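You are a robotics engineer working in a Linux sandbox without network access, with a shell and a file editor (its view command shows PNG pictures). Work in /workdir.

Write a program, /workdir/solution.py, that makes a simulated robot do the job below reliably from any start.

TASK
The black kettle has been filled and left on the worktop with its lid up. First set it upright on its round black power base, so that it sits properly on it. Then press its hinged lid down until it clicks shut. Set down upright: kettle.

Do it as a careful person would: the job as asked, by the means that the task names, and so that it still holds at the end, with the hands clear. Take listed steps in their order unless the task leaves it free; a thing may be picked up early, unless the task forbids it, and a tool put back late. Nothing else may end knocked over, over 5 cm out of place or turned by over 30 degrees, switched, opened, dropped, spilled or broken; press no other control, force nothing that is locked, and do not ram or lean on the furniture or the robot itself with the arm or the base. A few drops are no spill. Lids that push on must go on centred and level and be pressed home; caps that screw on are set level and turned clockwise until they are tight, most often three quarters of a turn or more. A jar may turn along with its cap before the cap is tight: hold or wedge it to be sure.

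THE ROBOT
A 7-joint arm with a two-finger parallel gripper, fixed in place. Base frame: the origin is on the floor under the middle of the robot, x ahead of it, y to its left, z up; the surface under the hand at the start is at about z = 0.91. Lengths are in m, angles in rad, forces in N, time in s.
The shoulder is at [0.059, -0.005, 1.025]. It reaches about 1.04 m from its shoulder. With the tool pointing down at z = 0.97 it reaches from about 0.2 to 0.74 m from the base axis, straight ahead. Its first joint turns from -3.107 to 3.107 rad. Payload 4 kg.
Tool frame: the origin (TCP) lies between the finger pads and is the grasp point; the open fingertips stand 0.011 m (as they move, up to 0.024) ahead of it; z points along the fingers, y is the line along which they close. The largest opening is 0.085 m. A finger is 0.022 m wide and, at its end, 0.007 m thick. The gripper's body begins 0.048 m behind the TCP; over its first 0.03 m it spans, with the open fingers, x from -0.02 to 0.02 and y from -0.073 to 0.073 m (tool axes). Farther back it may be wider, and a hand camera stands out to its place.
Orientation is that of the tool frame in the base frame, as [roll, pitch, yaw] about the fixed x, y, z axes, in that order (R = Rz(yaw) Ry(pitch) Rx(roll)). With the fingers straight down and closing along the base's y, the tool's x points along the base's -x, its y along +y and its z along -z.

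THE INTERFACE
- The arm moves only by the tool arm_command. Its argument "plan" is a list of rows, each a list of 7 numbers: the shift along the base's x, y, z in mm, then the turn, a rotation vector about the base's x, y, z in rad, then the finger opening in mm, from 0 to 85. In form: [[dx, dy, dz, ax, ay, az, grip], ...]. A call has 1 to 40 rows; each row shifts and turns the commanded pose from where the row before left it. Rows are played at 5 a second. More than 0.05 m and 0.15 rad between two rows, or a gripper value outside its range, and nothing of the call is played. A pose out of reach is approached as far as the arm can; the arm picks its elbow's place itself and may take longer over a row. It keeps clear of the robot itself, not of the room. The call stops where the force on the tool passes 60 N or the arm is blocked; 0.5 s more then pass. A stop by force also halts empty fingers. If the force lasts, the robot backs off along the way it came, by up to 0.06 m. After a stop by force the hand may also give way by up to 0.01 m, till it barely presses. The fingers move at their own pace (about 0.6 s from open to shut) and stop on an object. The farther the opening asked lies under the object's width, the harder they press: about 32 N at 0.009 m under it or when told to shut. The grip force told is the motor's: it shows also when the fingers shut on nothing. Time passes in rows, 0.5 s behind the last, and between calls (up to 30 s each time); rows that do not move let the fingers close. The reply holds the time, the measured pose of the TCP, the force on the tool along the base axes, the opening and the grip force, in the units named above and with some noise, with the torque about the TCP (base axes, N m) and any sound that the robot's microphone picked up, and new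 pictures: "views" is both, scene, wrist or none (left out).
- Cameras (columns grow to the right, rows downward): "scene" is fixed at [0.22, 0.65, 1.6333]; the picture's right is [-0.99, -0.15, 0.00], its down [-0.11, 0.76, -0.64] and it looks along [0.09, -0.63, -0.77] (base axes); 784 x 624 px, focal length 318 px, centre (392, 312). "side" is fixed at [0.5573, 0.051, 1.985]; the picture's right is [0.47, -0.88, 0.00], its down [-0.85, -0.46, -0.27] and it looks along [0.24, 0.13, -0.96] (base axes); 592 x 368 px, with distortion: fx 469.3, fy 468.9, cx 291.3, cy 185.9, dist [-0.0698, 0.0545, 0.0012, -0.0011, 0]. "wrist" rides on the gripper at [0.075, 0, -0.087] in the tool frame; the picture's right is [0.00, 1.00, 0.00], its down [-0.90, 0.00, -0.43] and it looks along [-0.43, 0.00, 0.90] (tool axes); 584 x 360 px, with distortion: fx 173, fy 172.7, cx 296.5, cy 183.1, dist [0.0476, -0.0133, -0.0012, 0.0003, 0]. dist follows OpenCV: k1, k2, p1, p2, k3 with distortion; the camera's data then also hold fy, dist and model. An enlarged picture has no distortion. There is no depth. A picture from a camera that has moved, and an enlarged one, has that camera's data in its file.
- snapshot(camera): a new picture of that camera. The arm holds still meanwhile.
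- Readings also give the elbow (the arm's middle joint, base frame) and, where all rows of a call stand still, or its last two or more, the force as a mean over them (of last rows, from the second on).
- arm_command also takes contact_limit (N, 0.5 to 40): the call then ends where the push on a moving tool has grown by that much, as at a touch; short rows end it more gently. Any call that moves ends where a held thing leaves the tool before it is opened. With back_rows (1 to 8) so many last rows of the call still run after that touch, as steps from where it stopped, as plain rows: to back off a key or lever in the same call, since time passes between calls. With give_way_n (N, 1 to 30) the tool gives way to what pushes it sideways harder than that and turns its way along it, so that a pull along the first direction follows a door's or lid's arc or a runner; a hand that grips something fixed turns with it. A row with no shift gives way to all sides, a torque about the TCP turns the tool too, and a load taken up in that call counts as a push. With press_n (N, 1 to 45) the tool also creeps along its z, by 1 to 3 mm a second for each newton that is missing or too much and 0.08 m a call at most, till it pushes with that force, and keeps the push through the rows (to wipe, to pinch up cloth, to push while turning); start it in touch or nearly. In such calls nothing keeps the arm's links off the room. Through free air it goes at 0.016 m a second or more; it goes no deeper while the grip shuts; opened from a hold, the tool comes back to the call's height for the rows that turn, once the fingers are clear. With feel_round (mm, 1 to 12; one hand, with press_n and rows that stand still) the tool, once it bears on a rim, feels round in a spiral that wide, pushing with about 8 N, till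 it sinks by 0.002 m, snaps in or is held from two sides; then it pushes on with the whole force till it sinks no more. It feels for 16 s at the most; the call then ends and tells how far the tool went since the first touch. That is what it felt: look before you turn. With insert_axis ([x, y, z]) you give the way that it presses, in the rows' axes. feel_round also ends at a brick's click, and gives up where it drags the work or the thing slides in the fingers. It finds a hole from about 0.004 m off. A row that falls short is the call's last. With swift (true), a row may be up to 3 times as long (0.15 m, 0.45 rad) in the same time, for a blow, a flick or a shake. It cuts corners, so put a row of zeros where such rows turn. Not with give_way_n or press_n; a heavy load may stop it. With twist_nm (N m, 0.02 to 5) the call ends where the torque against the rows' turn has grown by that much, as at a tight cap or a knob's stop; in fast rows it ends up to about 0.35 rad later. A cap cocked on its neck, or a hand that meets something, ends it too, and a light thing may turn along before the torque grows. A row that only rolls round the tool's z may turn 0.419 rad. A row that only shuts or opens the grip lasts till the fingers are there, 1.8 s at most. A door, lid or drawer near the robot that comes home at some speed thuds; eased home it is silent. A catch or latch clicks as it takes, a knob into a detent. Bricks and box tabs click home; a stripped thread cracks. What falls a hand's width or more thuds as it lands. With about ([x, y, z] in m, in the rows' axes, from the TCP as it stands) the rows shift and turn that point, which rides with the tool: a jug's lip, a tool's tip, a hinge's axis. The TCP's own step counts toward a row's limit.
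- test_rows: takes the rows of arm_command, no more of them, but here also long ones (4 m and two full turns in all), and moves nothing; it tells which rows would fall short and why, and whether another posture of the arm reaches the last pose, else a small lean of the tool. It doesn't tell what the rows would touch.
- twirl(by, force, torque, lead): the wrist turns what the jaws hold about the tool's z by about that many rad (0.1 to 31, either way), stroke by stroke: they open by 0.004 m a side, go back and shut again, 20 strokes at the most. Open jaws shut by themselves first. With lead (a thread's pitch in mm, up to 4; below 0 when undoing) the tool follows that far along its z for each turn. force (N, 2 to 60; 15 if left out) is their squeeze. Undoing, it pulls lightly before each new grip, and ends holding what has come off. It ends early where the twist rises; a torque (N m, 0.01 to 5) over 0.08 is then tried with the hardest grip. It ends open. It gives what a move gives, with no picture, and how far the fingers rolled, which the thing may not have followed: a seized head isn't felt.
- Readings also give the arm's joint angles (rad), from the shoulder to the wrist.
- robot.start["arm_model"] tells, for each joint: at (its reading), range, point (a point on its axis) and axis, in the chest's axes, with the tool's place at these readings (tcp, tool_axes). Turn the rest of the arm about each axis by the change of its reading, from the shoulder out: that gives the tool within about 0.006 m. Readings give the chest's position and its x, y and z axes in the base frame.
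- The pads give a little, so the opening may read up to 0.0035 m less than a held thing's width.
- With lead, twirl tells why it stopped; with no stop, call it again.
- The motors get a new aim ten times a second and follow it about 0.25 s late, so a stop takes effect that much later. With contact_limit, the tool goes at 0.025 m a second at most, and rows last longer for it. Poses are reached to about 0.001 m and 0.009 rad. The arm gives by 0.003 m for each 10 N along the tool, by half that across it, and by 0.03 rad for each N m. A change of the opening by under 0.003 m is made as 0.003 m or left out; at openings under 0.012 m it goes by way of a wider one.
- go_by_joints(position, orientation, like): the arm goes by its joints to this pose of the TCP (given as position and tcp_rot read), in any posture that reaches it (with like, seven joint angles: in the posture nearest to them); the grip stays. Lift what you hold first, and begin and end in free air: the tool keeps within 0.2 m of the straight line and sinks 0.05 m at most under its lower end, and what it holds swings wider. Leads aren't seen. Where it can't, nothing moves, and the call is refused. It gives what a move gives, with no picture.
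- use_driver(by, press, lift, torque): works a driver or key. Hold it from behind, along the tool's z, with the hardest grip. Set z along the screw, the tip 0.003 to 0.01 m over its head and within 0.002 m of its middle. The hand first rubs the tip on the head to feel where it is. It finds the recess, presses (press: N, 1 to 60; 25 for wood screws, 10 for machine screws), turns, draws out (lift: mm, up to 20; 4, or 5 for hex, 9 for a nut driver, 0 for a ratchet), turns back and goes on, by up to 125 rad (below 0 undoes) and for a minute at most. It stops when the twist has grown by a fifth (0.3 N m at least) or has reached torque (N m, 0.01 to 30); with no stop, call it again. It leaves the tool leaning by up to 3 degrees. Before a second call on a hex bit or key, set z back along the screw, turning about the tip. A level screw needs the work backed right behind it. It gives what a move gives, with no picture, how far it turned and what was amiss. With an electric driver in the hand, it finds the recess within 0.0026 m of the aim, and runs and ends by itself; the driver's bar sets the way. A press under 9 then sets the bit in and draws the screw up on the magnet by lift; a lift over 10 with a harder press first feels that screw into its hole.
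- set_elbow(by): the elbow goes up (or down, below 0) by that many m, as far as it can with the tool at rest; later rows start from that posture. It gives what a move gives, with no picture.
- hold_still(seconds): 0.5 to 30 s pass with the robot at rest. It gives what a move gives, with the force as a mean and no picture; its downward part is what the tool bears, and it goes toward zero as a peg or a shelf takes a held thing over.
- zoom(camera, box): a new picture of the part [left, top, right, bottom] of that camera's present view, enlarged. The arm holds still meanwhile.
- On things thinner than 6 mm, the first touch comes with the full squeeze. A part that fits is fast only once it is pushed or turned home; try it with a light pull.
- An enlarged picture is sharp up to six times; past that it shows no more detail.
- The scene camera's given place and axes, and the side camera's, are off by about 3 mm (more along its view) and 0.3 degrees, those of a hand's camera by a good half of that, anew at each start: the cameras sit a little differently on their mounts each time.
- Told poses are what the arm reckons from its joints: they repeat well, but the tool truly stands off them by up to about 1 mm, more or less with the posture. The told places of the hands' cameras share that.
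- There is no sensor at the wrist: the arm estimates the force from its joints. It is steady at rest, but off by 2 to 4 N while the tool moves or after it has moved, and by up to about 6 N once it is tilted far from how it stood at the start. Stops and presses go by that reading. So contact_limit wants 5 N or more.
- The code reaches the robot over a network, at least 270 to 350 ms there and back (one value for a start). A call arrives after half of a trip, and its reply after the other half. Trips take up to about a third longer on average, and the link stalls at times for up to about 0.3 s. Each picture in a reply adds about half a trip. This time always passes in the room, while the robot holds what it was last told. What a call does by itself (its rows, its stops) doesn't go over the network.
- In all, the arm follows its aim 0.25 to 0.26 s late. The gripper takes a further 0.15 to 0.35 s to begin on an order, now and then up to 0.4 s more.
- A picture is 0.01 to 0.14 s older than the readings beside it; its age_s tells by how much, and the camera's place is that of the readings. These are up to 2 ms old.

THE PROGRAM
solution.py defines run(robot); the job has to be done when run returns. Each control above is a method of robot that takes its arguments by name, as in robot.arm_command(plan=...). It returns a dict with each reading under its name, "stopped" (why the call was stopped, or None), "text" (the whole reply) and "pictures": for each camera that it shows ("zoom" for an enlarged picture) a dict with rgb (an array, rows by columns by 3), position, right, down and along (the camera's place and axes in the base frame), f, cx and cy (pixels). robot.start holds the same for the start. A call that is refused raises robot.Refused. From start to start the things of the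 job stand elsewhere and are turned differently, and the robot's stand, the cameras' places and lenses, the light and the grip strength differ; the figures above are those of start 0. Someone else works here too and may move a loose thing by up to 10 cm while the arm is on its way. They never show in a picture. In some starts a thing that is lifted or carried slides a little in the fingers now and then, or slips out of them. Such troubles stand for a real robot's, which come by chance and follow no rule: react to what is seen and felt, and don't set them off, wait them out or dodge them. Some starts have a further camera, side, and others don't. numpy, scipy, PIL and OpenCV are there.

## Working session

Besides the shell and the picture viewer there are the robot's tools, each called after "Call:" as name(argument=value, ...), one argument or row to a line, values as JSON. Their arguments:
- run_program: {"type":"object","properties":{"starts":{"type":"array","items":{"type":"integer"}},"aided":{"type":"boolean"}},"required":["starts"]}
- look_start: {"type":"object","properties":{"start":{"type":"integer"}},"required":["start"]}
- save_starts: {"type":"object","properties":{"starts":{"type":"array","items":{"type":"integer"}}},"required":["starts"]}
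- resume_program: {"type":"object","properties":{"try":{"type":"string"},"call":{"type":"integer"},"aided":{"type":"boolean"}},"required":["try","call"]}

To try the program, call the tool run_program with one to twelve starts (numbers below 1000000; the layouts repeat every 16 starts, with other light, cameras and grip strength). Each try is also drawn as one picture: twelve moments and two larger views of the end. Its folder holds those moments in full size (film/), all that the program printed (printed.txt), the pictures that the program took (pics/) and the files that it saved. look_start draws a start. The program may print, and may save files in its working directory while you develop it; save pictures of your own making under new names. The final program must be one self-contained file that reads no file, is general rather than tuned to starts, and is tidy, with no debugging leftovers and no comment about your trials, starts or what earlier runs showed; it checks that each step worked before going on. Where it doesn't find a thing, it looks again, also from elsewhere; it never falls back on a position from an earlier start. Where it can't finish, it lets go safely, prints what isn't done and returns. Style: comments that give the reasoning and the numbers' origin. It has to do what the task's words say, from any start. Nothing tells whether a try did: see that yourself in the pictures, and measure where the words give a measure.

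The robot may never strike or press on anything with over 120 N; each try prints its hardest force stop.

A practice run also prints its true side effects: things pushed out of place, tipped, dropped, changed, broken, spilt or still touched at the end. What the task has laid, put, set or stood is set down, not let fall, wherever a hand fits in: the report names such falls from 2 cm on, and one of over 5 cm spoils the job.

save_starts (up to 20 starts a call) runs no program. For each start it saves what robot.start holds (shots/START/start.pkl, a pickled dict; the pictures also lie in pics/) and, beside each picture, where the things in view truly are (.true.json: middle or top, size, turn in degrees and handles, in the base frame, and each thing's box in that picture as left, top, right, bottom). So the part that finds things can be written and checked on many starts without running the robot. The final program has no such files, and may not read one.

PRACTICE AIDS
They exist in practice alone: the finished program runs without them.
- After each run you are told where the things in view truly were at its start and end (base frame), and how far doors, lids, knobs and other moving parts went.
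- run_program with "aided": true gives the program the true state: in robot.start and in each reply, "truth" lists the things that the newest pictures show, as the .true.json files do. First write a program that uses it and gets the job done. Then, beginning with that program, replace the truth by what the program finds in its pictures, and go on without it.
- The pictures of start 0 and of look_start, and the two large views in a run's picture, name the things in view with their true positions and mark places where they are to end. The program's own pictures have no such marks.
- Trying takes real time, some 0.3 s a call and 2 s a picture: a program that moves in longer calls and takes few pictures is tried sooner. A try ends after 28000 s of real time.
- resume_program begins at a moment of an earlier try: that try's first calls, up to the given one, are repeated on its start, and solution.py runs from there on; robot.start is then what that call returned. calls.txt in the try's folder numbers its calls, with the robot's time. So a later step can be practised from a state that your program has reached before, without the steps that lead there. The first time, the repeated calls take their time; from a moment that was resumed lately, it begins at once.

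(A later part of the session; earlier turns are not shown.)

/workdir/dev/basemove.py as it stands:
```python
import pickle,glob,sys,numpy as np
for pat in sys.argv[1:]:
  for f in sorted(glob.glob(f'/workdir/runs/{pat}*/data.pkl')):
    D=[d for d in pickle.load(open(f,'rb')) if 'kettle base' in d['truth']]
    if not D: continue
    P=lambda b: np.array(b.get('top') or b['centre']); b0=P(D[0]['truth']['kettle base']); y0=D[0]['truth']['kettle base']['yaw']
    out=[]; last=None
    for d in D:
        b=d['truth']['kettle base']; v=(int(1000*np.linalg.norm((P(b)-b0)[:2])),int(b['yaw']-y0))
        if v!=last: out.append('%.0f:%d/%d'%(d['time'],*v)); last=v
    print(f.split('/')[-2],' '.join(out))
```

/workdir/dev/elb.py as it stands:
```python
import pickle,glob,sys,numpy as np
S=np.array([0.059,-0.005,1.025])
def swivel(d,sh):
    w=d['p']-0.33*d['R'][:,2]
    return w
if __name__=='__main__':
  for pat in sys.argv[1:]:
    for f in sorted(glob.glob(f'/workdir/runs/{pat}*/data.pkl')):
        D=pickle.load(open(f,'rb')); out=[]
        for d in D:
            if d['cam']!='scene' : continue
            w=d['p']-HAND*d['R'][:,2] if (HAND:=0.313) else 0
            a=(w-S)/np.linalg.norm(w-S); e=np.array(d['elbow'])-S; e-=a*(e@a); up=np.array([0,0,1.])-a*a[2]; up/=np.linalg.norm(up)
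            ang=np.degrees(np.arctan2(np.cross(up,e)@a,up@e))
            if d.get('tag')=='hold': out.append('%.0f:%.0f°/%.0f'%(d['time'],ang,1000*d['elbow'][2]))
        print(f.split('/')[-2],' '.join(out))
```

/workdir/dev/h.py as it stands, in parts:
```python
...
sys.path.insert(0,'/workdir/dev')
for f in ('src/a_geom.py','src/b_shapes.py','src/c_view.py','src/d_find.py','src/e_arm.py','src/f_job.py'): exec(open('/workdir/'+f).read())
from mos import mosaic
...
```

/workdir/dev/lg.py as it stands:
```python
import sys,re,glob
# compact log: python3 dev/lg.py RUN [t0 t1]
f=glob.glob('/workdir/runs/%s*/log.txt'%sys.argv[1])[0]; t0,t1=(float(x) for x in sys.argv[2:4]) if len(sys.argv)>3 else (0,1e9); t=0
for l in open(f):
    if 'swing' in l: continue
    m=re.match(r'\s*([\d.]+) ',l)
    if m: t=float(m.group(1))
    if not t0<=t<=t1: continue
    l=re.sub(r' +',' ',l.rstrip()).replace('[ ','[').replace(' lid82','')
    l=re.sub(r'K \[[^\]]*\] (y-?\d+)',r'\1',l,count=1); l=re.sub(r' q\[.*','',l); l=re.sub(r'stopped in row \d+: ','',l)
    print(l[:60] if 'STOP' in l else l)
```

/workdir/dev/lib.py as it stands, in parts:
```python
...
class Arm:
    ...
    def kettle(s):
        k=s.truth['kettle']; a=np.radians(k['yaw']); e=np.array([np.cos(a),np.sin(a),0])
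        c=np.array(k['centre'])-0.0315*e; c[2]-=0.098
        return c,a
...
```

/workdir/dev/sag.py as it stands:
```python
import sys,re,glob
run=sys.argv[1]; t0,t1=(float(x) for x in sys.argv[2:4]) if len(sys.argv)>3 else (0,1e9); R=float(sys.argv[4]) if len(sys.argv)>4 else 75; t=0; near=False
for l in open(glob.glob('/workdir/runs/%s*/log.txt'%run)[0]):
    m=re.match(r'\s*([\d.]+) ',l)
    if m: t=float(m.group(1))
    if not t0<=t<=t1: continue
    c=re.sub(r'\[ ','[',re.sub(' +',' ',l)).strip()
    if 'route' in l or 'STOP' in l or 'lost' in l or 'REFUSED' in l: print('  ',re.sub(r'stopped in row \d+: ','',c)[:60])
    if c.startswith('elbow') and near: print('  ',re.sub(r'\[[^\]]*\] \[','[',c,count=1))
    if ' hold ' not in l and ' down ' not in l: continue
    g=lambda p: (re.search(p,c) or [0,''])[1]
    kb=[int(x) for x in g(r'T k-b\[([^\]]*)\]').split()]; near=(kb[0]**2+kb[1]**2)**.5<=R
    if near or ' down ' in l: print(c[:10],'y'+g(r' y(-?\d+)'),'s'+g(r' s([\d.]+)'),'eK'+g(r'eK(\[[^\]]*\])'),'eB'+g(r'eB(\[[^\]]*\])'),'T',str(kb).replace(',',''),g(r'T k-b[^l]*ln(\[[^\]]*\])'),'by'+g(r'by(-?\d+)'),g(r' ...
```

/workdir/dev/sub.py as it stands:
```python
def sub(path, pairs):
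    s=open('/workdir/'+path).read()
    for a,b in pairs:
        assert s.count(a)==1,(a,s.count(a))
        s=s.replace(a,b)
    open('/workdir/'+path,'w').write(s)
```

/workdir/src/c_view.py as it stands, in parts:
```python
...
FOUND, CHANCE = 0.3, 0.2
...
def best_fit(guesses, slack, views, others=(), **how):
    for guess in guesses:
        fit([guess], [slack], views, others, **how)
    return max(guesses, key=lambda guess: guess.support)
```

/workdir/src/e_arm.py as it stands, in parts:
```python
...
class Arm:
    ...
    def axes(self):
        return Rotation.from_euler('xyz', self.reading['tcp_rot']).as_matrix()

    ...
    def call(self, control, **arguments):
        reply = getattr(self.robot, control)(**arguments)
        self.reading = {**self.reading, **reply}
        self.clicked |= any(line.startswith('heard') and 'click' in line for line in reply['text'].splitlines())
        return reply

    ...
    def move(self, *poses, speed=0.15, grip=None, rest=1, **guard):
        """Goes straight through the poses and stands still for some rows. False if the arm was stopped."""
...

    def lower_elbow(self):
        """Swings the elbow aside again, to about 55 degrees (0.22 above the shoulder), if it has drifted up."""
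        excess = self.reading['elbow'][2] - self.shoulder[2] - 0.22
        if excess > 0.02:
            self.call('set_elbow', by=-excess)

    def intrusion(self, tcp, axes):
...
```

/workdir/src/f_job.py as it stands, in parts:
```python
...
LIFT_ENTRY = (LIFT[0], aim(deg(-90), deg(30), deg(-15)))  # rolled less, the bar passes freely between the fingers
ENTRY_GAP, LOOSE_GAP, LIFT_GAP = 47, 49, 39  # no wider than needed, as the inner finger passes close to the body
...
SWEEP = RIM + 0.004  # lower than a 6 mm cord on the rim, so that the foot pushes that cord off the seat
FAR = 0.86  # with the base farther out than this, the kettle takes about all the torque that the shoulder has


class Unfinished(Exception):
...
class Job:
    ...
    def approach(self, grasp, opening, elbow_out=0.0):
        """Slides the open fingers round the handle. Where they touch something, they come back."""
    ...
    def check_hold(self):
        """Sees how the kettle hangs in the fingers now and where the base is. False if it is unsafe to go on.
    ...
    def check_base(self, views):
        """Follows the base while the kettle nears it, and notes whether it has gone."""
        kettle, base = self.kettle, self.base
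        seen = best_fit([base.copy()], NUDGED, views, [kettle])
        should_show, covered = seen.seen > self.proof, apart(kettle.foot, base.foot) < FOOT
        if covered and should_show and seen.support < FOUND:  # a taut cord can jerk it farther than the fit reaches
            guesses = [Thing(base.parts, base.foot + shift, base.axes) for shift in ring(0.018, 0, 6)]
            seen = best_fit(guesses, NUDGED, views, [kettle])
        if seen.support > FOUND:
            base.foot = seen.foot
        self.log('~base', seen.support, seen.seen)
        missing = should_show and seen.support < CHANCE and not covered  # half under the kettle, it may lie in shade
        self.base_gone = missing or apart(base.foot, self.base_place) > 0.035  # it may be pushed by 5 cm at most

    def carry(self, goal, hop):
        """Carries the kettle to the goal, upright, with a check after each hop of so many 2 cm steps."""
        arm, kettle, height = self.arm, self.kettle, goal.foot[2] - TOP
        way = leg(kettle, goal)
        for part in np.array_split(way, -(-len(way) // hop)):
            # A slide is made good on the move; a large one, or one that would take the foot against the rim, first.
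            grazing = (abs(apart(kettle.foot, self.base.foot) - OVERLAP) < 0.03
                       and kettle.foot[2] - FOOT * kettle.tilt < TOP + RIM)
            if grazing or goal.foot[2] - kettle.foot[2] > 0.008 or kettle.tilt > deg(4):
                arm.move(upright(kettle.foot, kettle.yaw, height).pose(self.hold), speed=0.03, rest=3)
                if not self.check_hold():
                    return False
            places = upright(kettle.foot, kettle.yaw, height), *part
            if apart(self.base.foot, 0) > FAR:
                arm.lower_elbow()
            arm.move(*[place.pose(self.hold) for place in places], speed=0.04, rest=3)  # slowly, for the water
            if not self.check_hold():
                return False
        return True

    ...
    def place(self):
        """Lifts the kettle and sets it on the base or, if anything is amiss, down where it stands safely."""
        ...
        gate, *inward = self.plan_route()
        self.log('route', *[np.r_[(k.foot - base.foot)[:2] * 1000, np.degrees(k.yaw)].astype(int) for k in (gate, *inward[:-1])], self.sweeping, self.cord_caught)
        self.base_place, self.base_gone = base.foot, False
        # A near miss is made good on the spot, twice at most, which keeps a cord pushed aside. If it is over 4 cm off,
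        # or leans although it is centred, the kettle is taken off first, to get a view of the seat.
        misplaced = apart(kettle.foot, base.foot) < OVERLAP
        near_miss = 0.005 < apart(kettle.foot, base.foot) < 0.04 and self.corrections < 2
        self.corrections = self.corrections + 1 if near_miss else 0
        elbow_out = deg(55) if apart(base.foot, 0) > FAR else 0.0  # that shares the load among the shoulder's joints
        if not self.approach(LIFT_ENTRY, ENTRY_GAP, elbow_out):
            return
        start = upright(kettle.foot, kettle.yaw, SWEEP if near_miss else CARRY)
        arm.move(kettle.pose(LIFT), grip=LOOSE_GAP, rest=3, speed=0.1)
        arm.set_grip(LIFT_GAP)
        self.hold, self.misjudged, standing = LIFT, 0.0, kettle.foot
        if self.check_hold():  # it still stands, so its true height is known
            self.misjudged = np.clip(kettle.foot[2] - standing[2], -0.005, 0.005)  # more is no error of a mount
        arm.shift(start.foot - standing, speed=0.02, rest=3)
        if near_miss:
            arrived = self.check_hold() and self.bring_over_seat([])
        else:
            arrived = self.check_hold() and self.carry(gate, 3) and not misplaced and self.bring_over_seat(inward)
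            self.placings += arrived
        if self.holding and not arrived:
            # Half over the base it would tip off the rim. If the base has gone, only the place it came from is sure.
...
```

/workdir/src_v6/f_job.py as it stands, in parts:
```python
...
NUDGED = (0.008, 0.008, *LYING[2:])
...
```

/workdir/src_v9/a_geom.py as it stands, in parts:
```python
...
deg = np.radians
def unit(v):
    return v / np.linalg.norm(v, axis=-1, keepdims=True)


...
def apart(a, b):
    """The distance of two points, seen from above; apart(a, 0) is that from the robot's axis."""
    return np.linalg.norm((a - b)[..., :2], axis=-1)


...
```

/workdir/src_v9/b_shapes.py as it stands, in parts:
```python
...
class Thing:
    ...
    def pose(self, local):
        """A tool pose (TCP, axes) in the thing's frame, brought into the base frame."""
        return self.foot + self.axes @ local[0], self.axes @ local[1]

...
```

```bash
cd /workdir && python3 dev/lg.py 063_start317 146 375 | cut -c1-200; python3 dev/lg.py 062_start125 144 260 | cut -c1-200
```

```text
148.2 down y97 ln[0.6 1.2] s0.48 B s0.53 k-b[3 0 24] | eK[-1 2 0] ey-0.1 eB[29 12] T k-b[33 10 25] ln[1.4 1.7] by52 | F[1 4 -7] g43.9/21
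167.5 find 0.42 0.55 0.33
167.5 kettle y98 ln[-1.6 3.3] s0.42 B s0.53 k-b[3 4 19] | eK[-4 2 -2] ey0.8 eB[29 12] T k-b[35 14 22] ln[-1.1 4.4] by52 | F[2 2 1] g46.4/0
176.8 base y97 ln[-1.7 4.1] s0.46 B s0.44 k-b[31 14 20] | eK[-1 3 -2] ey-0.0 eB[3 2] T k-b[35 14 22] ln[-1.1 4.4] by52 | F[0 2 2] g46.4/0
176.8 route [-129.0, 159.0, 116.0] [-21.0, 55.0, 116.0] [5.0, 23.0, 116.0] 1.0 0.0
202.4 ready y97 ln[-1.5 4. ] s0.51 B s0.44 k-b[29 13 20] | eK[-3 1 -2] ey-0.6 eB[3 2] T k-b[35 14 22] ln[-1.1 4.4] by52 | F[0 2 0] g46.4/0
213.0 hold y94 ln[-0.2 4.4] s0.47 B s0.33 k-b[19 10 22] | eK[-6 1 -1] ey-1.4 eB[7 6] T k-b[32 15 24] ln[0.6 5.8] by52 n66 | F[-1 5 1] g43.9/19
216.0 hold y96 ln[-1.5 4.6] s0.49 B s0.56 k-b[5 8 19] | eK[-2 1 -3] ey-0.7 eB[26 10] T k-b[33 16 22] ln[-1.1 4.6] by52 n66 | F[-1 3 -10] g43.9/19
219.6 hold y94 ln[-0.4 -2. ] s0.46 B s0.56 k-b[-2 7 21] | eK[-7 0 -2] ey-1.7 eB[27 10] T k-b[31 17 23] ln[-0.3 -0.5] by52 n65 | F[1 4 -9] g43.6/19
223.0 hold y96 ln[-0.2 -0.5] s0.50 B s0.56 k-b[-1 0 20] | eK[-7 -1 -3] ey-2.1 eB[27 10] T k-b[33 11 23] ln[-0.2 1.1] by52 n66 | F[2 3 -12] g43.6/20
 STOP the force on the tool changed by as much as was asked;
228.8 down y96 ln[0.6 1.6] s0.50 B s0.56 k-b[4 3 19] | eK[2 2 -6] ey2.0 eB[27 10] T k-b[29 10 25] ln[2.2 3.3] by52 | F[1 1 0] g43.6/18
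245.8 find 0.3 0.04 0.38
245.8 kettle y93 ln[0.2 2.5] s0.38 B s0.56 k-b[5 7 18] | eK[1 1 -4] ey-0.8 eB[27 10] T k-b[30 16 22] ln[-1.3 4. ] by52 lid3 | F[0 1 1] g46.4/0
255.3 base y93 ln[-0.8 3.3] s0.43 B s0.45 k-b[25 14 21] | eK[-2 1 0] ey-1.0 eB[3 3] T k-b[30 16 22] ln[-1.3 4. ] by52 lid3 | F[1 3 0] g46.4/0
255.3 route [-129.0, 159.0, 121.0] [-21.0, 55.0, 121.0] [5.0, 23.0, 121.0] 1.0 0.0
280.1 ready y93 ln[-1. 3.6] s0.51 B s0.45 k-b[22 14 22] | eK[-5 0 1] ey-0.8 eB[3 3] T k-b[30 16 22] ln[-1.3 4. ] by52 lid3 | F[2 2 2] g46.4/0
290.3 hold y92 ln[0.4 3.8] s0.43 B s0.43 k-b[21 15 25] | eK[-7 0 1] ey-1.0 eB[0 2] T k-b[29 17 24] ln[0.4 5.3] by52 lid3 n66 | F[1 4 1] g44.5/22
293.4 hold y91 ln[0.9 3. ] s0.47 B s0.46 k-b[18 13 24] | eK[-9 -3 2] ey-1.8 eB[0 2] T k-b[28 18 22] ln[-0.5 4.4] by52 lid3 n66 | F[1 3 -7] g43.9/21
 elbow -0.021 [-0.6 1. -0.9 1.3 1.7 0.2 -0.4] [-0.6 1. -1. 1.3 1.7 0.3 -0.4] dz -0.02 tcp [0.5 -0.3 0.3] 296.0
298.7 hold y95 ln[-1.1 1.4] s0.46 B s0.40 k-b[13 4 23] | eK[-12 -1 -1] ey-2.9 eB[-1 1] T k-b[24 7 25] ln[-1.2 3.5] by52 lid3 n66 | F[2 4 -14] g43.9/21
301.9 hold y97 ln[-0.3 1.1] s0.47 B s0.41 k-b[7 2 27] | eK[-9 -2 -1] ey-1.9 eB[0 2] T k-b[16 6 28] ln[-0.8 3. ] by53 lid3 n66 | F[1 5 -14] g43.9/21
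 STOP the force on the tool changed by as much as was asked;
306.7 down y98 ln[-0. 2.] s0.47 B s0.41 k-b[10 5 17] | eK[-9 0 -4] ey-1.9 eB[0 2] T k-b[19 6 21] ln[1. 3.6] by53 lid3 | F[3 3 -6] g42.4/16
324.6 find 0.32 0.06 0.41
324.6 kettle y98 ln[0.4 2.1] s0.41 B s0.41 k-b[12 5 19] | eK[-6 2 -2] ey-1.4 eB[0 2] T k-b[18 6 21] ln[0.7 3.4] by53 lid3 | F[0 3 0] g46.4/0
333.8 base y98 ln[1. 2.8] s0.46 B s0.42 k-b[11 4 22] | eK[-5 0 1] ey-1.2 eB[2 2] T k-b[18 6 21] ln[0.7 3.4] by53 lid3 | F[0 1 1] g46.4/0
333.8 route [-129.0, 160.0, 116.0] [-21.0, 55.0, 116.0] [5.0, 23.0, 116.0] 1.0 0.0
359.4 ready y99 ln[1.5 3.2] s0.52 B s0.42 k-b[11 3 22] | eK[-6 -1 2] ey-0.6 eB[2 2] T k-b[18 6 21] ln[0.7 3.4] by53 lid3 | F[1 3 0] g46.4/0
369.5 hold y95 ln[3.1 1.7] s0.44 B s0.35 k-b[2 3 23] | eK[-10 -1 2] ey-2.6 eB[-1 2] T k-b[11 6 21] ln[3.2 2.4] by54 lid3 n66 | F[2 2 0] g42.8/18
373.1 hold y95 ln[2.9 1. ] s0.47 B s0.39 k-b[1 3 33] | eK[-9 -3 3] ey-1.9 eB[-1 2] T k-b[9 8 30] ln[1.4 2.3] by54 lid3 n66 | F[0 6 -15] g43.2/19
 elbow -0.039 [-0.7 0.9 -0.9 1.3 1.2 0.1 0. ] [-0.7 1. -1.1 1.3 1.6 0.3 -0.1] dz -0.043 tcp [1.5 -0.1 1.7] 376.1
144.0 hold y106 ln[-1.5 1.8] s0.18 B s0.64 k-b[1 4 49] | eK[18 -14 16] ey-8.9 eB[1 4] T k-b[-16 22 33] ln[-8.4 -10.7] by66 n52 | F[-2 3 -9] g42.5/16
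 STOP the force on the tool changed by as much as was asked;
147.8 down y105 ln[-1.3 2.6] s0.18 B s0.64 k-b[2 2 44] | eK[15 -11 14] ey-9.7 eB[1 4] T k-b[-12 18 30] ln[-6.7 -9.9] by66 | F[-2 1 -10] g41.3/15
 STOP the held thing left the tool; the commanded pose is no
162.3 find 0.51 0.62 0.4
162.3 kettle y107 ln[-2.8 -1. ] s0.51 B s0.64 k-b[-12 18 22] | eK[-5 0 2] ey-1.6 eB[0 4] T k-b[-6 22 20] ln[-3.1 0.1] by66 | F[0 1 0] g47.3/0
171.4 base y107 ln[-3.1 -1. ] s0.53 B s0.47 k-b[-9 23 20] | eK[-3 0 -1] ey-1.3 eB[-1 -2] T k-b[-6 22 20] ln[-3.1 0.1] by66 | F[2 1 3] g47.3/0
171.4 route [-96.0, 182.0, 124.0] [-10.0, 59.0, 124.0] [6.0, 23.0, 124.0] 1.0 0.0
196.9 ready y107 ln[-3.8 -0.7] s0.54 B s0.47 k-b[-9 24 18] | eK[-3 0 -2] ey-1.8 eB[-1 -2] T k-b[-6 22 20] ln[-3.1 0.1] by66 | F[-3 -1 1] g47.3/0
209.3 hold y108 ln[-4.3 -0.6] s0.49 B s0.55 k-b[-9 27 19] | eK[-1 -1 -2] ey-1.5 eB[2 -3] T k-b[-6 26 21] ln[-4.1 -0.2] by67 n54 | F[-1 1 -11] g43.5/17
212.9 hold y108 ln[1.6 -0.2] s0.52 B s0.61 k-b[-9 24 32] | eK[3 0 -2] ey-0.3 eB[2 -3] T k-b[-9 22 34] ln[1.9 -0.2] by67 n53 | F[0 3 -14] g44.0/18
216.8 hold y110 ln[0.7 0.2] s0.53 B s0.57 k-b[2 8 29] | eK[0 -3 -1] ey-1.1 eB[1 -2] T k-b[3 9 30] ln[0.6 0.6] by74 n56 | F[-2 2 -13] g44.5/18
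220.1 hold y111 ln[0.3 0.5] s0.54 B s0.61 k-b[7 5 27] | eK[-2 -2 -2] ey-1.3 eB[2 -3] T k-b[10 4 29] ln[0.7 1.2] by83 n56 | F[-1 2 -13] g44.5/18
 STOP the force on the tool changed by as much as was asked;
224.5 down y111 ln[1.5 0.2] s0.54 B s0.61 k-b[6 3 16] | eK[0 -2 -1] ey-0.9 eB[2 -3] T k-b[7 3 18] ln[1.4 0.6] by83 | F[-1 2 -7] g44.5/18
241.9 find 0.48 0.7 0.35
241.9 kettle y108 ln[0.2 -0.5] s0.48 B s0.61 k-b[-4 7 20] | eK[-7 1 4] ey-2.2 eB[2 -3] T k-b[4 4 16] ln[0. 0.1] by83 | F[0 0 0] g46.0/0
250.8 base y109 ln[0.2 -0.7] s0.50 B s0.62 k-b[-1 4 16] | eK[-4 -1 0] ey-1.5 eB[1 -2] T k-b[4 4 16] ln[0. 0.1] by83 | F[-1 2 0] g46.0/0
```

```bash
cd /workdir && for f in runs/0[456]*/log.txt; do awk -v f=$f '/STOP/{if(prev ~ / hold /){s=$0; getline n; if (n ~ / hold | lost /) print f, substr(s,1,100), substr(n,1,12)}} {if($0 !~ /elbow|swing/) prev=$0}' $f; done | sed 's/runs.//; s/.log.txt//; s/stopped in row [0-9]*: //' | cut -c1-130
```

```text
043_start13    STOP the arm was blocked; the commanded pose is now the measured one  98.7 hold  
043_start13    STOP the arm was blocked; the commanded pose is now the measured one 165.4 hold  
044_start13    STOP the arm was blocked; the commanded pose is now the measured one  97.5 hold  
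050_start125    STOP the arm was blocked; the commanded pose is now the measured one 122.0 hold  
062_start317    STOP the arm was blocked; the commanded pose is now the measured one 126.7 hold  
063_start317    STOP the arm was blocked (upper arm on something outside); the commanded pose 510.3 hold  
063_start317    STOP the arm was blocked (upper arm on something outside); the commanded pose 527.4 hold  
```

```bash
cd /workdir && cat > /tmp/p.py <<'E'
exec(open('dev/sub.py').read())
sub('src/e_arm.py',[('''    def lower_elbow(self):
        """Swings the elbow aside again, to about 55 degrees (0.22 above the shoulder), if it has drifted up."""
        excess = self.reading['elbow'][2] - self.shoulder[2] - 0.22
        if excess > 0.02:
            self.call('set_elbow', by=-excess)
''','''    def keep_elbow(self, angle):
        """Swings the elbow back to this angle from the top, if it has drifted up or down by more than 2 cm."""
        along = unit(self.tcp - self.hand * self.axes[:, 2] - self.shoulder)  # to the wrist; it is nearly level
        elbow = self.reading['elbow'] - self.shoulder
        middle = along * (elbow @ along)
        rise = middle[2] + np.linalg.norm(elbow - middle) * np.cos(angle) - elbow[2]
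        if abs(rise) > 0.02:
            self.call('set_elbow', by=rise)
''')])
sub('src/f_job.py',[
('''FAR = 0.86  # with the base farther out than this, the kettle takes about all the torque that the shoulder has
''','''FAR = 0.86  # with the base farther out than this, the kettle takes about all the torque that the shoulder has
ELBOW_OUT = deg(55)  # swung aside so far, the elbow shares that load among three joints and is still 0.15 above the pans
'''),
('''            seen = best_fit(guesses, NUDGED, views, [kettle])
        if seen.support > FOUND:
''','''            jerked = best_fit(guesses, NUDGED, views, [kettle])
            if apart(jerked.foot, kettle.foot) > apart(base.foot, kettle.foot) + 0.005:  # but only away from the foot
                seen = jerked
        if seen.support > FOUND:
'''),
('''                arm.lower_elbow()
            arm.move(*[place.pose(self.hold) for place in places], speed=0.04, rest=3)  # slowly, for the water
            if not self.check_hold():
                return False
''','''                arm.keep_elbow(ELBOW_OUT)
            moved = arm.move(*[place.pose(self.hold) for place in places], speed=0.04, rest=3)  # slowly, for the water
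            if not (self.check_hold() and moved):
                return False
'''),
('''        elbow_out = deg(55) if apart(base.foot, 0) > FAR else 0.0  # that shares the load among the shoulder's joints
        if not self.approach(LIFT_ENTRY, ENTRY_GAP, elbow_out):
''','''        if not self.approach(LIFT_ENTRY, ENTRY_GAP, ELBOW_OUT if apart(base.foot, 0) > FAR else 0.0):
'''),
('''        if self.check_hold():  # it still stands, so its true height is known
''','''        if not misplaced and self.check_hold():  # it still stands on the worktop, so its true height is known
'''),
])
E
python3 /tmp/p.py && sh dev/build.sh && awk 'length>120{print FILENAME": "FNR}' src/*.py; grep -n "elbow" dev/hook.py | head
```

```text
src/f_job.py: 24
src/f_job.py: 451
18:    q0 = np.array(self.reading['joint angles']); p0 = self.tcp; e0 = self.reading['elbow'][2]
22:    if control == 'set_elbow': _p('   elbow', round(kw['by'], 3), q0, np.array(r['joint angles']), 'dz', round(r['elbow'][2] - e0, 3), 'tcp', (self.tcp - p0) * 1000, r['time'])
35:        _SAVED.append(dict(cam=kw['camera'], pic=r['pictures'].get('zoom') or r['pictures'][kw['camera']], p=self.tcp, R=self.axes, gap=self.reading['finger_gap'], elbow=self.reading['elbow'], time=self.reading['time'], truth=_pk.loads(_pk.dumps(_T))))
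```

```bash
cd /workdir && sed -n '24p;451p' src/f_job.py | cut -c1-60
```

```text
ELBOW_OUT = deg(55)  # swung aside so far, the elbow shares 
        self.log('route', *[np.r_[(k.foot - base.foot)[:2] *
```

Call:
run_program(
  starts=[317,125,221,13],
  aided=true,
)

```text
start 317: the program ran to its end; ended at 335 s after 174 calls; force stops 0; side effects: none; picture: runs/064_start317/film.png
truly, at the start (base frame, m): kettle middle [0.68, 0.1, 1.008], turned 157.0 degrees; kettle base top [0.887, -0.221, 0.927], turned 52.0 degrees; kettle lid middle [0.659, 0.108, 1.166], turned to 81.9 degrees (shut 0.0, open 82.0); hob power key middle [0.367, -0.063, 0.916], slid to -0.0 (shut 0.0, open 0.002); hob minus key middle [0.339, -0.091, 0.916], slid to -0.0 (shut 0.0, open 0.002); hob plus key middle [0.31, -0.12, 0.916], slid to -0.0 (shut 0.0, open 0.002); hob one zone key middle [0.268, -0.162, 0.916], slid to -0.0 (shut 0.0, open 0.002); pan lid middle [0.438, -0.269, 1.021], turned -135.0 degrees; hob two zone key middle [0.24, -0.19, 0.916], slid to -0.0 (shut 0.0, open 0.002); hob three zone key middle [0.211, -0.218, 0.916], slid to -0.0 (shut 0.0, open 0.002); saucepan middle [0.422, -0.322, 0.967], turned -107.0 degrees; hob four zone key middle [0.183, -0.247, 0.916], slid to -0.0 (shut 0.0, open 0.002); kettle switch middle [0.695, 0.198, 0.932], turned to -0.0 degrees (shut 0.0, open 14.0); pan lid middle [0.643, -0.325, 1.031], turned -135.0 degrees
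truly, at the end (base frame, m): kettle middle [0.886, -0.19, 1.025], turned 106.0 degrees; kettle base top [0.887, -0.224, 0.927], turned 55.0 degrees; kettle lid middle [0.891, -0.215, 1.127], turned to -0.0 degrees (shut 0.0, open 82.0); pan lid middle [0.438, -0.269, 1.021], turned -135.0 degrees; pan lid middle [0.643, -0.325, 1.031], turned -135.0 degrees
truly, parts that move: kettle lid turns from 0 (shut) to 82 (open) degrees: 81.9 at the start, -0 to 82 on the way, -0 at the end; hob power key slides from 0 (shut) to 2 (open) mm: -0 at the start, -0 to -0 on the way, -0 at the end; hob minus key slides from 0 (shut) to 2 (open) mm: -0 at the start, -0 to -0 on the way, -0 at the end; hob plus key slides from 0 (shut) to 2 (open) mm: -0 at the start, -0 to -0 on the way, -0 at the end; hob one zone key slides from 0 (shut) to 2 (open) mm: -0 at the start, -0 to -0 on the way, -0 at the end; hob two zone key slides from 0 (shut) to 2 (open) mm: -0 at the start, -0 to -0 on the way, -0 at the end; hob three zone key slides from 0 (shut) to 2 (open) mm: -0 at the start, -0 to -0 on the way, -0 at the end; hob four zone key slides from 0 (shut) to 2 (open) mm: -0 at the start, -0 to -0 on the way, -0 at the end
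Done: the kettle sits on its base, and its lid has clicked shut.

start 125: the program ran to its end; ended at 258 s after 135 calls; force stops 0; side effects: none; picture: runs/064_start125/film.png
truly, at the start (base frame, m): kettle middle [0.68, 0.1, 1.008], turned 157.0 degrees; kettle base top [0.887, -0.221, 0.927], turned 52.0 degrees; kettle lid middle [0.659, 0.108, 1.166], turned to 81.9 degrees (shut 0.0, open 82.0); hob power key middle [0.367, -0.063, 0.916], slid to -0.0 (shut 0.0, open 0.002); hob minus key middle [0.339, -0.091, 0.916], slid to -0.0 (shut 0.0, open 0.002); hob plus key middle [0.31, -0.12, 0.916], slid to -0.0 (shut 0.0, open 0.002); hob one zone key middle [0.268, -0.162, 0.916], slid to -0.0 (shut 0.0, open 0.002); pan lid middle [0.438, -0.269, 1.021], turned -135.0 degrees; hob two zone key middle [0.24, -0.19, 0.916], slid to -0.0 (shut 0.0, open 0.002); hob three zone key middle [0.211, -0.218, 0.916], slid to -0.0 (shut 0.0, open 0.002); saucepan middle [0.422, -0.322, 0.967], turned -107.0 degrees; dryer dial middle [0.371, -0.043, 0.762], turned to 0.0 degrees (shut 0.0, open 300.0); hob four zone key middle [0.183, -0.247, 0.916], slid to -0.0 (shut 0.0, open 0.002); kettle switch middle [0.695, 0.198, 0.932], turned to -0.0 degrees (shut 0.0, open 14.0); pan lid middle [0.643, -0.325, 1.031], turned -135.0 degrees
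truly, at the end (base frame, m): kettle middle [0.895, -0.21, 1.024], turned 99.0 degrees; kettle base top [0.896, -0.244, 0.927], turned 71.0 degrees; kettle lid middle [0.899, -0.238, 1.125], turned to -0.0 degrees (shut 0.0, open 82.0); pan lid middle [0.643, -0.325, 1.031], turned -135.0 degrees; pan lid middle [0.438, -0.269, 1.021], turned -135.0 degrees
truly, parts that move: kettle lid turns from 0 (shut) to 82 (open) degrees: 81.9 at the start, -0 to 81.9 on the way, -0 at the end; hob power key slides from 0 (shut) to 2 (open) mm: -0 at the start, -0 to -0 on the way, -0 at the end; hob minus key slides from 0 (shut) to 2 (open) mm: -0 at the start, -0 to -0 on the way, -0 at the end; hob plus key slides from 0 (shut) to 2 (open) mm: -0 at the start, -0 to -0 on the way, -0 at the end; hob one zone key slides from 0 (shut) to 2 (open) mm: -0 at the start, -0 to -0 on the way, -0 at the end; hob two zone key slides from 0 (shut) to 2 (open) mm: -0 at the start, -0 to -0 on the way, -0 at the end; hob three zone key slides from 0 (shut) to 2 (open) mm: -0 at the start, -0 to -0 on the way, -0 at the end; dryer dial turns from 0 (shut) to 300 (open) degrees: 0 at the start, 0 to 0 on the way, 0 at the end
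Done: the kettle sits on its base, and its lid has clicked shut.

start 221: the program ran to its end; ended at 265 s after 135 calls; force stops 0; side effects: none; picture: runs/064_start221/film.png
truly, at the start (base frame, m): kettle middle [0.68, 0.1, 1.008], turned 157.0 degrees; kettle base top [0.887, -0.221, 0.927], turned 52.0 degrees; kettle lid middle [0.659, 0.108, 1.166], turned to 81.9 degrees (shut 0.0, open 82.0); hob power key middle [0.367, -0.063, 0.916], slid to -0.0 (shut 0.0, open 0.002); hob minus key middle [0.339, -0.091, 0.916], slid to -0.0 (shut 0.0, open 0.002); pan lid middle [0.438, -0.269, 1.021], turned -135.0 degrees; hob plus key middle [0.31, -0.12, 0.916], slid to -0.0 (shut 0.0, open 0.002); kettle switch middle [0.695, 0.198, 0.932], turned to -0.0 degrees (shut 0.0, open 14.0); saucepan middle [0.422, -0.322, 0.967], turned -107.0 degrees; pan lid middle [0.643, -0.325, 1.031], turned -135.0 degrees; stew pan middle [0.643, -0.325, 0.964], turned -135.0 degrees; kettle cord middle [0.868, -0.204, 1.018]
truly, at the end (base frame, m): kettle middle [0.877, -0.191, 1.024], turned 114.0 degrees; kettle base top [0.89, -0.225, 0.927], turned 62.0 degrees; kettle lid middle [0.888, -0.217, 1.125], turned to -0.0 degrees (shut 0.0, open 82.0); pan lid middle [0.643, -0.325, 1.031], turned -135.0 degrees; pan lid middle [0.438, -0.269, 1.021], turned -135.0 degrees; kettle cord middle [0.862, -0.247, 1.025]
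truly, parts that move: kettle lid turns from 0 (shut) to 82 (open) degrees: 81.9 at the start, -0 to 81.9 on the way, -0 at the end; hob power key slides from 0 (shut) to 2 (open) mm: -0 at the start, -0 to -0 on the way, -0 at the end; hob minus key slides from 0 (shut) to 2 (open) mm: -0 at the start, -0 to -0 on the way, -0 at the end; hob plus key slides from 0 (shut) to 2 (open) mm: -0 at the start, -0 to -0 on the way, -0 at the end; kettle switch turns from 0 (shut) to 14 (open) degrees: -0 at the start, -0 to -0 on the way, 0 at the end; kettle socket switch turns from 0 (shut) to 16 (open) degrees: 16 at the start, 16 to 16 on the way, 16 at the end; toaster browning dial turns from 0 (shut) to 250 (open) degrees: 100 at the start, 100 to 100 on the way, 100 at the end; dryer water tank slides from 0 (shut) to 260 (open) mm: 0 at the start, 0 to 0 on the way, 0 at the end
Done: the kettle sits on its base, and its lid has clicked shut.

start 13: the program ran to its end; ended at 254 s after 139 calls; force stops 0; side effects: none; picture: runs/064_start13/film.png
truly, at the start (base frame, m): kettle middle [0.68, 0.1, 1.008], turned 157.0 degrees; kettle base top [0.887, -0.221, 0.927], turned 52.0 degrees; kettle lid middle [0.659, 0.108, 1.166], turned to 81.9 degrees (shut 0.0, open 82.0); hob power key middle [0.367, -0.063, 0.916], slid to -0.0 (shut 0.0, open 0.002); hob minus key middle [0.339, -0.091, 0.916], slid to -0.0 (shut 0.0, open 0.002); hob plus key middle [0.31, -0.12, 0.916], slid to -0.0 (shut 0.0, open 0.002); hob one zone key middle [0.268, -0.162, 0.916], slid to -0.0 (shut 0.0, open 0.002); pan lid middle [0.438, -0.269, 1.021], turned -135.0 degrees; hob two zone key middle [0.24, -0.19, 0.916], slid to -0.0 (shut 0.0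, open 0.002); hob three zone key middle [0.211, -0.218, 0.916], slid to -0.0 (shut 0.0, open 0.002); saucepan middle [0.422, -0.322, 0.967], turned -107.0 degrees; dryer dial middle [0.371, -0.043, 0.762], turned to 0.0 degrees (shut 0.0, open 300.0); hob four zone key middle [0.183, -0.247, 0.916], slid to -0.0 (shut 0.0, open 0.002); kettle switch middle [0.695, 0.198, 0.932], turned to -0.0 degrees (shut 0.0, open 14.0); pan lid middle [0.643, -0.325, 1.031], turned -135.0 degrees
truly, at the end (base frame, m): kettle middle [0.878, -0.191, 1.024], turned 110.0 degrees; kettle base top [0.889, -0.226, 0.927], turned 66.0 degrees; kettle lid middle [0.887, -0.217, 1.125], turned to -0.0 degrees (shut 0.0, open 82.0); pan lid middle [0.643, -0.325, 1.031], turned -135.0 degrees; pan lid middle [0.438, -0.269, 1.021], turned -135.0 degrees
truly, parts that move: kettle lid turns from 0 (shut) to 82 (open) degrees: 81.9 at the start, -0 to 81.9 on the way, -0 at the end; hob power key slides from 0 (shut) to 2 (open) mm: -0 at the start, -0 to -0 on the way, -0 at the end; hob minus key slides from 0 (shut) to 2 (open) mm: -0 at the start, -0 to -0 on the way, -0 at the end; hob plus key slides from 0 (shut) to 2 (open) mm: -0 at the start, -0 to -0 on the way, -0 at the end; hob one zone key slides from 0 (shut) to 2 (open) mm: -0 at the start, -0 to -0 on the way, -0 at the end; hob two zone key slides from 0 (shut) to 2 (open) mm: -0 at the start, -0 to -0 on the way, -0 at the end; hob three zone key slides from 0 (shut) to 2 (open) mm: -0 at the start, -0 to -0 on the way, -0 at the end; dryer dial turns from 0 (shut) to 300 (open) degrees: 0 at the start, 0 to 0 on the way, 0 at the end
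Done: the kettle sits on its base, and its lid has clicked shut.
```

```bash
cd /workdir && cp final_v3.py solution.py; python3 dev/elb.py 064; python3 dev/basemove.py 064; python3 dev/sag.py 064_start317 0 1000 75 | cut -c1-150; python3 dev/lg.py 064_start317 150 400 | grep -v " hold " | cut -c1-190
```

```text
064_start125 58:61°/1246 63:60°/1269 71:55°/1291 74:58°/1278 81:51°/1305 85:50°/1304 89:53°/1285 92:55°/1272 96:60°/1242 102:52°/1255 106:49°/1263 110:46°/1277 115:42°/1292 122:39°/1299 127:51°/1262 131:51°/1254 134:53°/1239 138:50°/1249 142:46°/1265 148:40°/1283 156:54°/1243 159:50°/1259
064_start13 56:60°/1251 61:59°/1272 67:52°/1310 72:43°/1343 80:29°/1378 89:31°/1367 98:33°/1356 104:57°/1274 108:62°/1251 113:63°/1242 118:62°/1240 124:48°/1290 128:49°/1283 131:52°/1269 134:55°/1252 137:58°/1241 141:48°/1271 144:33°/1307 151:47°/1276 155:43°/1278 158:43°/1280 164:53°/1269 167:52°/1270
064_start221 58:61°/1247 64:60°/1269 71:54°/1291 76:47°/1316 80:40°/1337 88:59°/1266 94:60°/1256 100:60°/1256 106:58°/1259 109:57°/1262 113:59°/1254 117:60°/1246 122:64°/1231 128:66°/1220 134:68°/1208 141:56°/1240 145:50°/1264 149:42°/1286 155:39°/1298 162:35°/1309 165:33°/1317
064_start317 56:60°/1248 61:60°/1269 68:52°/1304 72:43°/1338 79:39°/1351 86:57°/1287 90:60°/1270 96:56°/1281 99:62°/1253 104:62°/1252 110:59°/1255 115:61°/1244 120:63°/1229 126:65°/1219 132:67°/1208 137:70°/1191 143:62°/1219 149:50°/1260 152:34°/1302 159:48°/1268 162:48°/1274 165:48°/1278 238:52°/1247 241:54°/1245 244:56°/1239
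064_start125 13:0/0 96:2/2 134:13/9 148:16/11 156:25/19 183:24/19
064_start13 13:0/0 137:1/1 155:3/3 158:4/3 164:10/9 167:11/9 189:5/14
064_start221 13:0/0 155:1/1 162:3/3 165:7/6 188:5/10
064_start317 13:0/0 137:1/1 241:2/2 266:3/3
   23.9 route [-123.0, 169.0, 121.0] [-35.0, 48.0, 121.0] [5.0,
120.3 hold y120 s0.39 eK[1 3 -1] eB[2 4] T [-34 50 26] [0.9 -0.5] by52 F[0 4 -12] g44.5/20 q3 -1.3
   elbow 0.034 [-0.9 1.1 -1.3 1.4 0.7 0.4 1. ] dz -0.002 tcp [0.1 0.1 -0.1] 123.4
126.4 hold y122 s0.47 eK[0 1 -1] eB[2 3] T [-19 44 28] [1. -0.1] by52 F[0 2 -14] g44.5/21 q3 -1.3
   elbow 0.039 [-0.9 1.1 -1.3 1.3 0.7 0.5 1. ] dz -0.001 tcp [0.1 0. 0. ] 129.6
131.8 hold y119 s0.46 eK[1 0 0] eB[3 4] T [-9 33 28] [-0.1 -0.1] by52 F[2 2 -14] g44.5/21 q3 -1.3
   elbow 0.043 [-0.9 1.1 -1.3 1.3 0.7 0.5 1.1] dz 0.001 tcp [0.1 0. 0. ] 135.2
137.2 hold y124 s0.51 eK[1 1 0] eB[7 8] T [13 29 27] [0.8 0.5] by53 F[-2 2 -12] g44.5/21 q3 -1.4
   elbow 0.051 [-0.9 1.2 -1.4 1.2 0.7 0.6 1.1] dz -0.001 tcp [0.1 -0.1 0.1] 140.6
143.1 hold y118 s0.47 eK[0 0 -1] eB[5 6] T [15 26 27] [-0.4 1.6] by53 F[1 2 -13] g44.5/22 q3 -1.3
   elbow 0.028 [-0.8 1.1 -1.3 1.2 0.7 0.5 1. ] dz -0.002 tcp [0.1 0. 0.4] 146.0
148.6 hold y112 s0.47 eK[-3 0 -1] eB[5 6] T [17 21 27] [-0.1 2. ] by53 F[1 5 -12] g44.5/21 q3 -1.1
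152.4 hold y106 s0.51 eK[-4 0 1] eB[4 5] T [20 16 26] [0.6 2. ] by53 F[1 2 -13] g44.5/21 q3 -0.8
   elbow -0.045 [-0.7 1. -1.2 1.3 1.4 0.5 0. ] dz -0.057 tcp [0.5 -0.3 0.7] 156.0
158.9 hold y100 s0.47 eK[-4 2 1] eB[4 4] T [21 8 27] [1. 2.3] by53 F[1 3 -12] g44.5/21 q3 -1.
162.2 hold y104 s0.46 eK[-5 2 1] eB[3 4] T [18 5 26] [1.7 2.3] by53 F[1 5 -12] g44.5/20 q3 -1.
165.4 hold y106 s0.47 eK[-6 1 1] eB[3 3] T [13 3 26] [2.3 1.5] by53 F[2 4 -12] g44.5/20 q3 -1.
   STOP the force on the tool changed by as much as was asked; 
169.4 down y105 s0.47 eK[-6 4 0] eB[3 3] T [13 0 22] [4.3 1.3] by53 F[0 4 -5] g43.2/20 q3 
   197.1 route [-129.0, 159.0, 116.0] [-21.0, 55.0, 116.0] [5.0
238.2 hold y105 s0.45 eK[-5 3 0] eB[2 2] T [10 5 21] [2.3 0.8] by53 F[2 4 -13] g43.6/18 q3 -1.1
241.2 hold y103 s0.45 eK[-10 -2 2] eB[2 2] T [9 2 27] [1.7 0.7] by54 F[0 4 -13] g43.6/18 q3 -1.1
244.1 hold y104 s0.50 eK[-9 0 1] eB[1 2] T [12 3 25] [0.8 0.8] by54 F[0 2 -15] g43.6/19 q3 -1.2
   STOP the force on the tool changed by as much as was asked; 
248.2 down y104 s0.50 eK[-10 1 -1] eB[1 3] T [12 1 20] [2.7 1.1] by54 F[0 2 -6] g42.8/15 q3 
   STOP the force on the tool changed by as much as was asked; 
 elbow -0.045 [-0.6 0.9 -0.8 1.3 0.7 0.2 0.5] [-0.7 1. -1.2 1.3 1.4 0.5 0. ] dz -0.057 tcp [0.5 -0.3 0.7] 156.0
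 STOP the force on the tool changed by as much as was asked;
169.4 down y105 ln[1.1 0.3] s0.47 B s0.43 k-b[4 0 21] | eK[-6 4 0] ey-1.2 eB[3 3] T k-b[13 0 22] ln[4.3 1.3] by53 | F[0 4 -5] g43.2/20
188.0 find 0.44 0.55 0.39
188.0 kettle y106 ln[1.6 1.5] s0.44 B s0.43 k-b[9 2 17] | eK[2 3 -1] ey0.3 eB[3 3] T k-b[9 2 18] ln[1.9 0.5] by53 | F[0 2 0] g46.0/0
197.1 base y106 ln[1.7 0.8] s0.50 B s0.50 k-b[7 2 17] | eK[1 3 -1] ey-0.3 eB[4 2] T k-b[9 2 18] ln[1.9 0.5] by53 | F[-1 3 1] g46.0/0
197.1 route [-129.0, 159.0, 116.0] [-21.0, 55.0, 116.0] [5.0, 23.0, 116.0] 1.0 0.0
226.1 ready y105 ln[1.9 0.3] s0.55 B s0.50 k-b[2 0 17] | eK[-3 0 -1] ey-0.5 eB[4 2] T k-b[9 2 18] ln[1.9 0.5] by53 | F[-1 2 0] g46.0/0
 STOP the force on the tool changed by as much as was asked;
248.2 down y104 ln[1. 0.1] s0.50 B s0.43 k-b[2 -2 18] | eK[-10 1 -1] ey-2.8 eB[1 3] T k-b[12 1 20] ln[2.7 1.1] by54 | F[0 2 -6] g42.8/15
265.6 find 0.47 0.55 0.39
265.6 kettle y105 ln[0.9 0.5] s0.47 B s0.43 k-b[4 0 17] | eK[-5 1 -1] ey-0.9 eB[1 3] T k-b[10 2 18] ln[1.4 1.1] by55 | F[0 2 1] g46.0/0
274.5 base y105 ln[0.9 0.6] s0.50 B s0.46 k-b[5 2 16] | eK[-3 2 -2] ey-0.8 eB[3 2] T k-b[10 2 18] ln[1.4 1.1] by55 | F[-1 2 0] g46.0/0
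294.2 ready y105 ln[0.8 0.7] s0.53 B s0.46 k-b[5 3 16] | eK[-2 3 -2] ey-0.8 eB[3 2] T k-b[10 2 18] ln[1.4 1.1] by55 | F[-1 2 1] g0.0/31
302.3 pushed y105 ln[0.8 0.7] s0.53 B s0.46 k-b[5 3 16] | eK[-2 3 -2] ey-0.8 eB[3 2] T k-b[10 2 18] ln[1.4 1.1] by55 lid3 | F[0 2 -1] g0.0/31
 STOP the force on the tool changed by as much as was asked;
 heard: click 310.2
310.2 press 10.0 0.5 [5.8, 0.2, 9.1] 1.0
324.0 find 0.34 0.03 0.5
324.0 kettle y105 ln[1.2 0.6] s0.50 B s0.46 k-b[2 1 18] | eK[-6 1 0] ey-1.4 eB[3 2] T k-b[10 2 18] ln[1.4 1.1] by55 lid-0 | F[-2 0 0] g0.0/32
333.0 base y105 ln[1.4 0.3] s0.51 B s0.41 k-b[3 1 18] | eK[-6 1 1] ey-1.6 eB[2 1] T k-b[10 2 18] ln[1.4 1.1] by55 lid-0 | F[0 4 1] g0.0/32
```

```bash
cd /workdir/dev && cat u3.py; cat u5.py | head -40; cat h.py | head -60
```

```text
from h import *
import sys
def lean(R):
    y=bearing(R[:,0]); return np.degrees([R[:,2]@level(y),R[:,2]@level(y+np.pi/2)])
def pairs(run):
    D=load(run); out=[]; skew=np.zeros(2); ready=None
    for i,d in enumerate(D):
        if d.get('tag')=='ready': skew=d['skew']
        if d.get('tag')=='hold' and D[i-1]['cam']=='wrist' and d['cam']=='scene': out.append((D[i-1],d,skew))
    return out
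def TB(T): return Thing(base_parts(),np.r_[(T['kettle base'].get('top') or T['kettle base']['centre'])[:2],0.91],np.eye(3))
def replay(run,wrist=True,held=HELD,werr=0.005,verbose=False,reaches=NARROW[1:]):
    hold=LIFT; E=[]
    for w,s,skew in pairs(run):
        vs=vw(s); vs.mount_error=0.002; vs.centre+=vs.f*skew
        v=vw(w); v.mount_error=werr
        views=[v,vs] if wrist else [vs]
        tcp,A=s['p'],s['R']; axes0=A@hold[1].T; parts=kettle_parts(LID_UP)
        pinch=tcp+A@LIFT[1].T@(GRIP_POINT-LIFT[0]); pivot=np.array([GRIP_POINT[0],0,hold[0][2]])
        swings=[turn(a*UP)@axes0 for a in deg([0,*range(-30,31,2)])]
        as_before,*swung=(Thing(parts,pinch-x@pivot,x) for x in swings)
        slipped=best_match(views,swung,box([0],[0],np.arange(-0.03,0.007,0.003)),0.003)
        as_before.pivot=slipped.pivot=pivot
        seen=best_fit([as_before,slipped],held,views,reaches=reaches)
        if seen.support>FOUND: hold=(tcp-seen.foot)@seen.axes,seen.axes.T@A
        K=tk6(s['truth']); e=np.r_[(seen.foot-K.foot)*1000,np.degrees(wrap(seen.yaw-K.yaw)),lean(seen.axes)-lean(K.axes),seen.support]
        E.append(e)
        if verbose: print('%5.1f'%s['time'],e.round(1),lean(K.axes).round(1))
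    return np.array(E)
if __name__=='__main__':
  for run in sys.argv[1:]:
    for name,kw in (('scene',dict(wrist=False)),('both',{}),('both loose',dict(held=(0.002,0.002,0.008,0.05,0.05,0.15))),('both loose w.015',dict(held=(0.002,0.002,0.008,0.05,0.05,0.15),werr=0.015)),('tight pinch',dict(held=(0.001,0.001,0.008,0.05,0.05,0.15),werr=0.015))):
        E=replay(run,**kw); print(run,'%-18s'%name,'mean',E.mean(0).round(2),'max',abs(E[:,:6]).max(0).round(1),'smin %.2f'%E[:,6].min())
from u3 import *
from multiprocessing import Pool
import os
def seqs(run):
    D=pickle.load(open(f'/workdir/runs/{run}/data.pkl','rb')); out=[]; cur=None
    for d in D:
        if d.get('tag')=='ready': cur=[]; out.append(cur); skew=d['skew']
        if d.get('tag')=='hold' and d['cam']=='scene' and cur is not None and 'kettle base' in d['truth'] and 'kettle lid' in d['truth']: cur.append((d,skew))
    return [s for s in out if len(s)>3]
def track(seq,mode,seed=0):
    rng=np.random.default_rng(seed); base=TB(seq[0][0]['truth']); E=[]; bias=rng.normal(0,0.002,3)
    for d,skew in seq:
        v=vw(d); v.mount_error=0.002; v.centre+=v.f*skew; K=tk6(d['truth']); K.foot=K.foot+bias
        n=best_fit([base.copy()],NUDGED,[v],[K]); s0=n.support
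        if mode and n.support<mode[0] and apart(K.foot,base.foot)<OVERLAP:
            g=best_fit([Thing(base.parts,base.foot+o,base.axes) for o in ring(0.018,0,6)],NUDGED,[v],[K])
            if g.support>n.support+mode[1]: n=g
        if n.support>FOUND: base.foot=n.foot
        E.append((apart(base.foot,TB(d['truth']).foot)*1000,s0,n.support,n.seen,apart(K.foot,base.foot)*1000))
    return np.array(E)
def job(run):
    L=[]
    try: S=seqs(run)
    except Exception as e: return run,[]
    for s in S:
        L.append([track(s,m) for m in (None,(FOUND,0.05),(FOUND,0.12),(1,0.1))])
    return run,L
if __name__=='__main__':
    runs=sorted(p.split('/')[-2] for p in glob.glob('/workdir/runs/0[456]*/data.pkl') if p.split('/')[-2][:3] in ('043','044','045','046','047','048','049','050','051','054','055','056','057','060','061'))
    with Pool(os.cpu_count()) as P:
        for run,L in P.imap(job,runs):
            for Es in L: print('%-14s n%2d'%(run,len(Es[0])),' | '.join('max %4.1f end %4.1f'%(E[:,0].max(),E[-1,0]) for E in Es))
import sys,pickle,glob,time,json,copy
sys.path.insert(0,'/workdir/dev')
for f in ('src/a_geom.py','src/b_shapes.py','src/c_view.py','src/d_find.py','src/e_arm.py','src/f_job.py'): exec(open('/workdir/'+f).read())
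from mos import mosaic
from kin import Kin
np.set_printoptions(precision=3,suppress=True,linewidth=200)
def data(s): return pickle.load(open(glob.glob(f'/workdir/runs/01[34]_start{s}/data.pkl')[0],'rb'))
def mkview(pic,cam,p,R,gap,q=None,K=None):
    parts=[x@R.T+p for x in hand_parts(gap)]
    if cam=='wrist': parts=parts[:5]
    elif K is not None:
        P=K.fk(q)[2]; ch=[p-0.26*R[:,2],P[5],P[3],P[1]]
        parts+=[np.vstack([a+0.065*BALL,b+0.065*BALL]) for a,b in zip(ch,ch[1:])]
    return View(pic,0.005 if cam=='wrist' else 0.007,parts)
def kin_of(s): return Kin(pickle.load(open(f'/workdir/shots/{s}/start.pkl','rb'))['arm_model'])
def dview(d,K): return mkview(d['pic'],d['cam'],d['p'],d['R'],d.get('gap',0.085),d['q'],K)
def tk(T):
    k=T['kettle']; a=deg(k['yaw']); c=np.array(k['centre'])-0.0315*level(a); c[2]=k['centre'][2]-0.098
    return Thing(kettle_parts(deg(T['kettle lid']['now'])),c,turn(a*UP))
def tb(T): return Thing(base_parts(),np.r_[T['kettle base']['top'][:2],0.91],np.eye(3))
def draw(v,things,shift=(0,0),up=1):
    c=v.centre; v.centre=c+v.f*np.array(shift); im=v.rgb[:,:,::-1].copy(); im[np.isnan(v.tone)]//=2
    if up!=1: im=cv2.resize(im,None,fx=up,fy=up,interpolation=cv2.INTER_CUBIC)
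    P,N,o=outline(v,things,0.004)
    for u in v.project(P): cv2.circle(im,tuple(int(x) for x in np.round(((u+.5)*up-.5)*16)),14,(0,255,0),-1,cv2.LINE_AA,4)
    v.centre=c; return im

def load(run): return pickle.load(open(glob.glob(f'/workdir/runs/{run}*/data.pkl')[0],'rb'))
SHOULDER=np.array([0.059,-0.005,1.025])
def vw(d):
    parts=[x@d['R'].T+d['p'] for x in hand_parts(d['gap'])]
    if d['cam']=='wrist': return View(d['pic'],0.005,parts[:5])
    J=[d['p']-0.31*d['R'][:,2],np.array(d['elbow']),SHOULDER]
    return View(d['pic'],0.007,parts+[np.vstack([a+0.065*BALL,b+0.065*BALL]) for a,b in zip(J,J[1:])])
def tk6(T):
    k=T['kettle']; l=T['kettle lid']; c=np.array(k['centre'])
    R=Rotation.align_vectors([np.array(k['handles'][0])-c,np.array(l['pivot'])-c,np.array(l['axis'])*0.1],[[0.094,0,0.015],[0.030,0,0.101],[0,0.1,0]])[0].as_matrix()
    return Thing(kettle_parts(deg(l['now'])),c-R@[0.0315,0,0.098],R)

Job.log=lambda *a,**k: None
```

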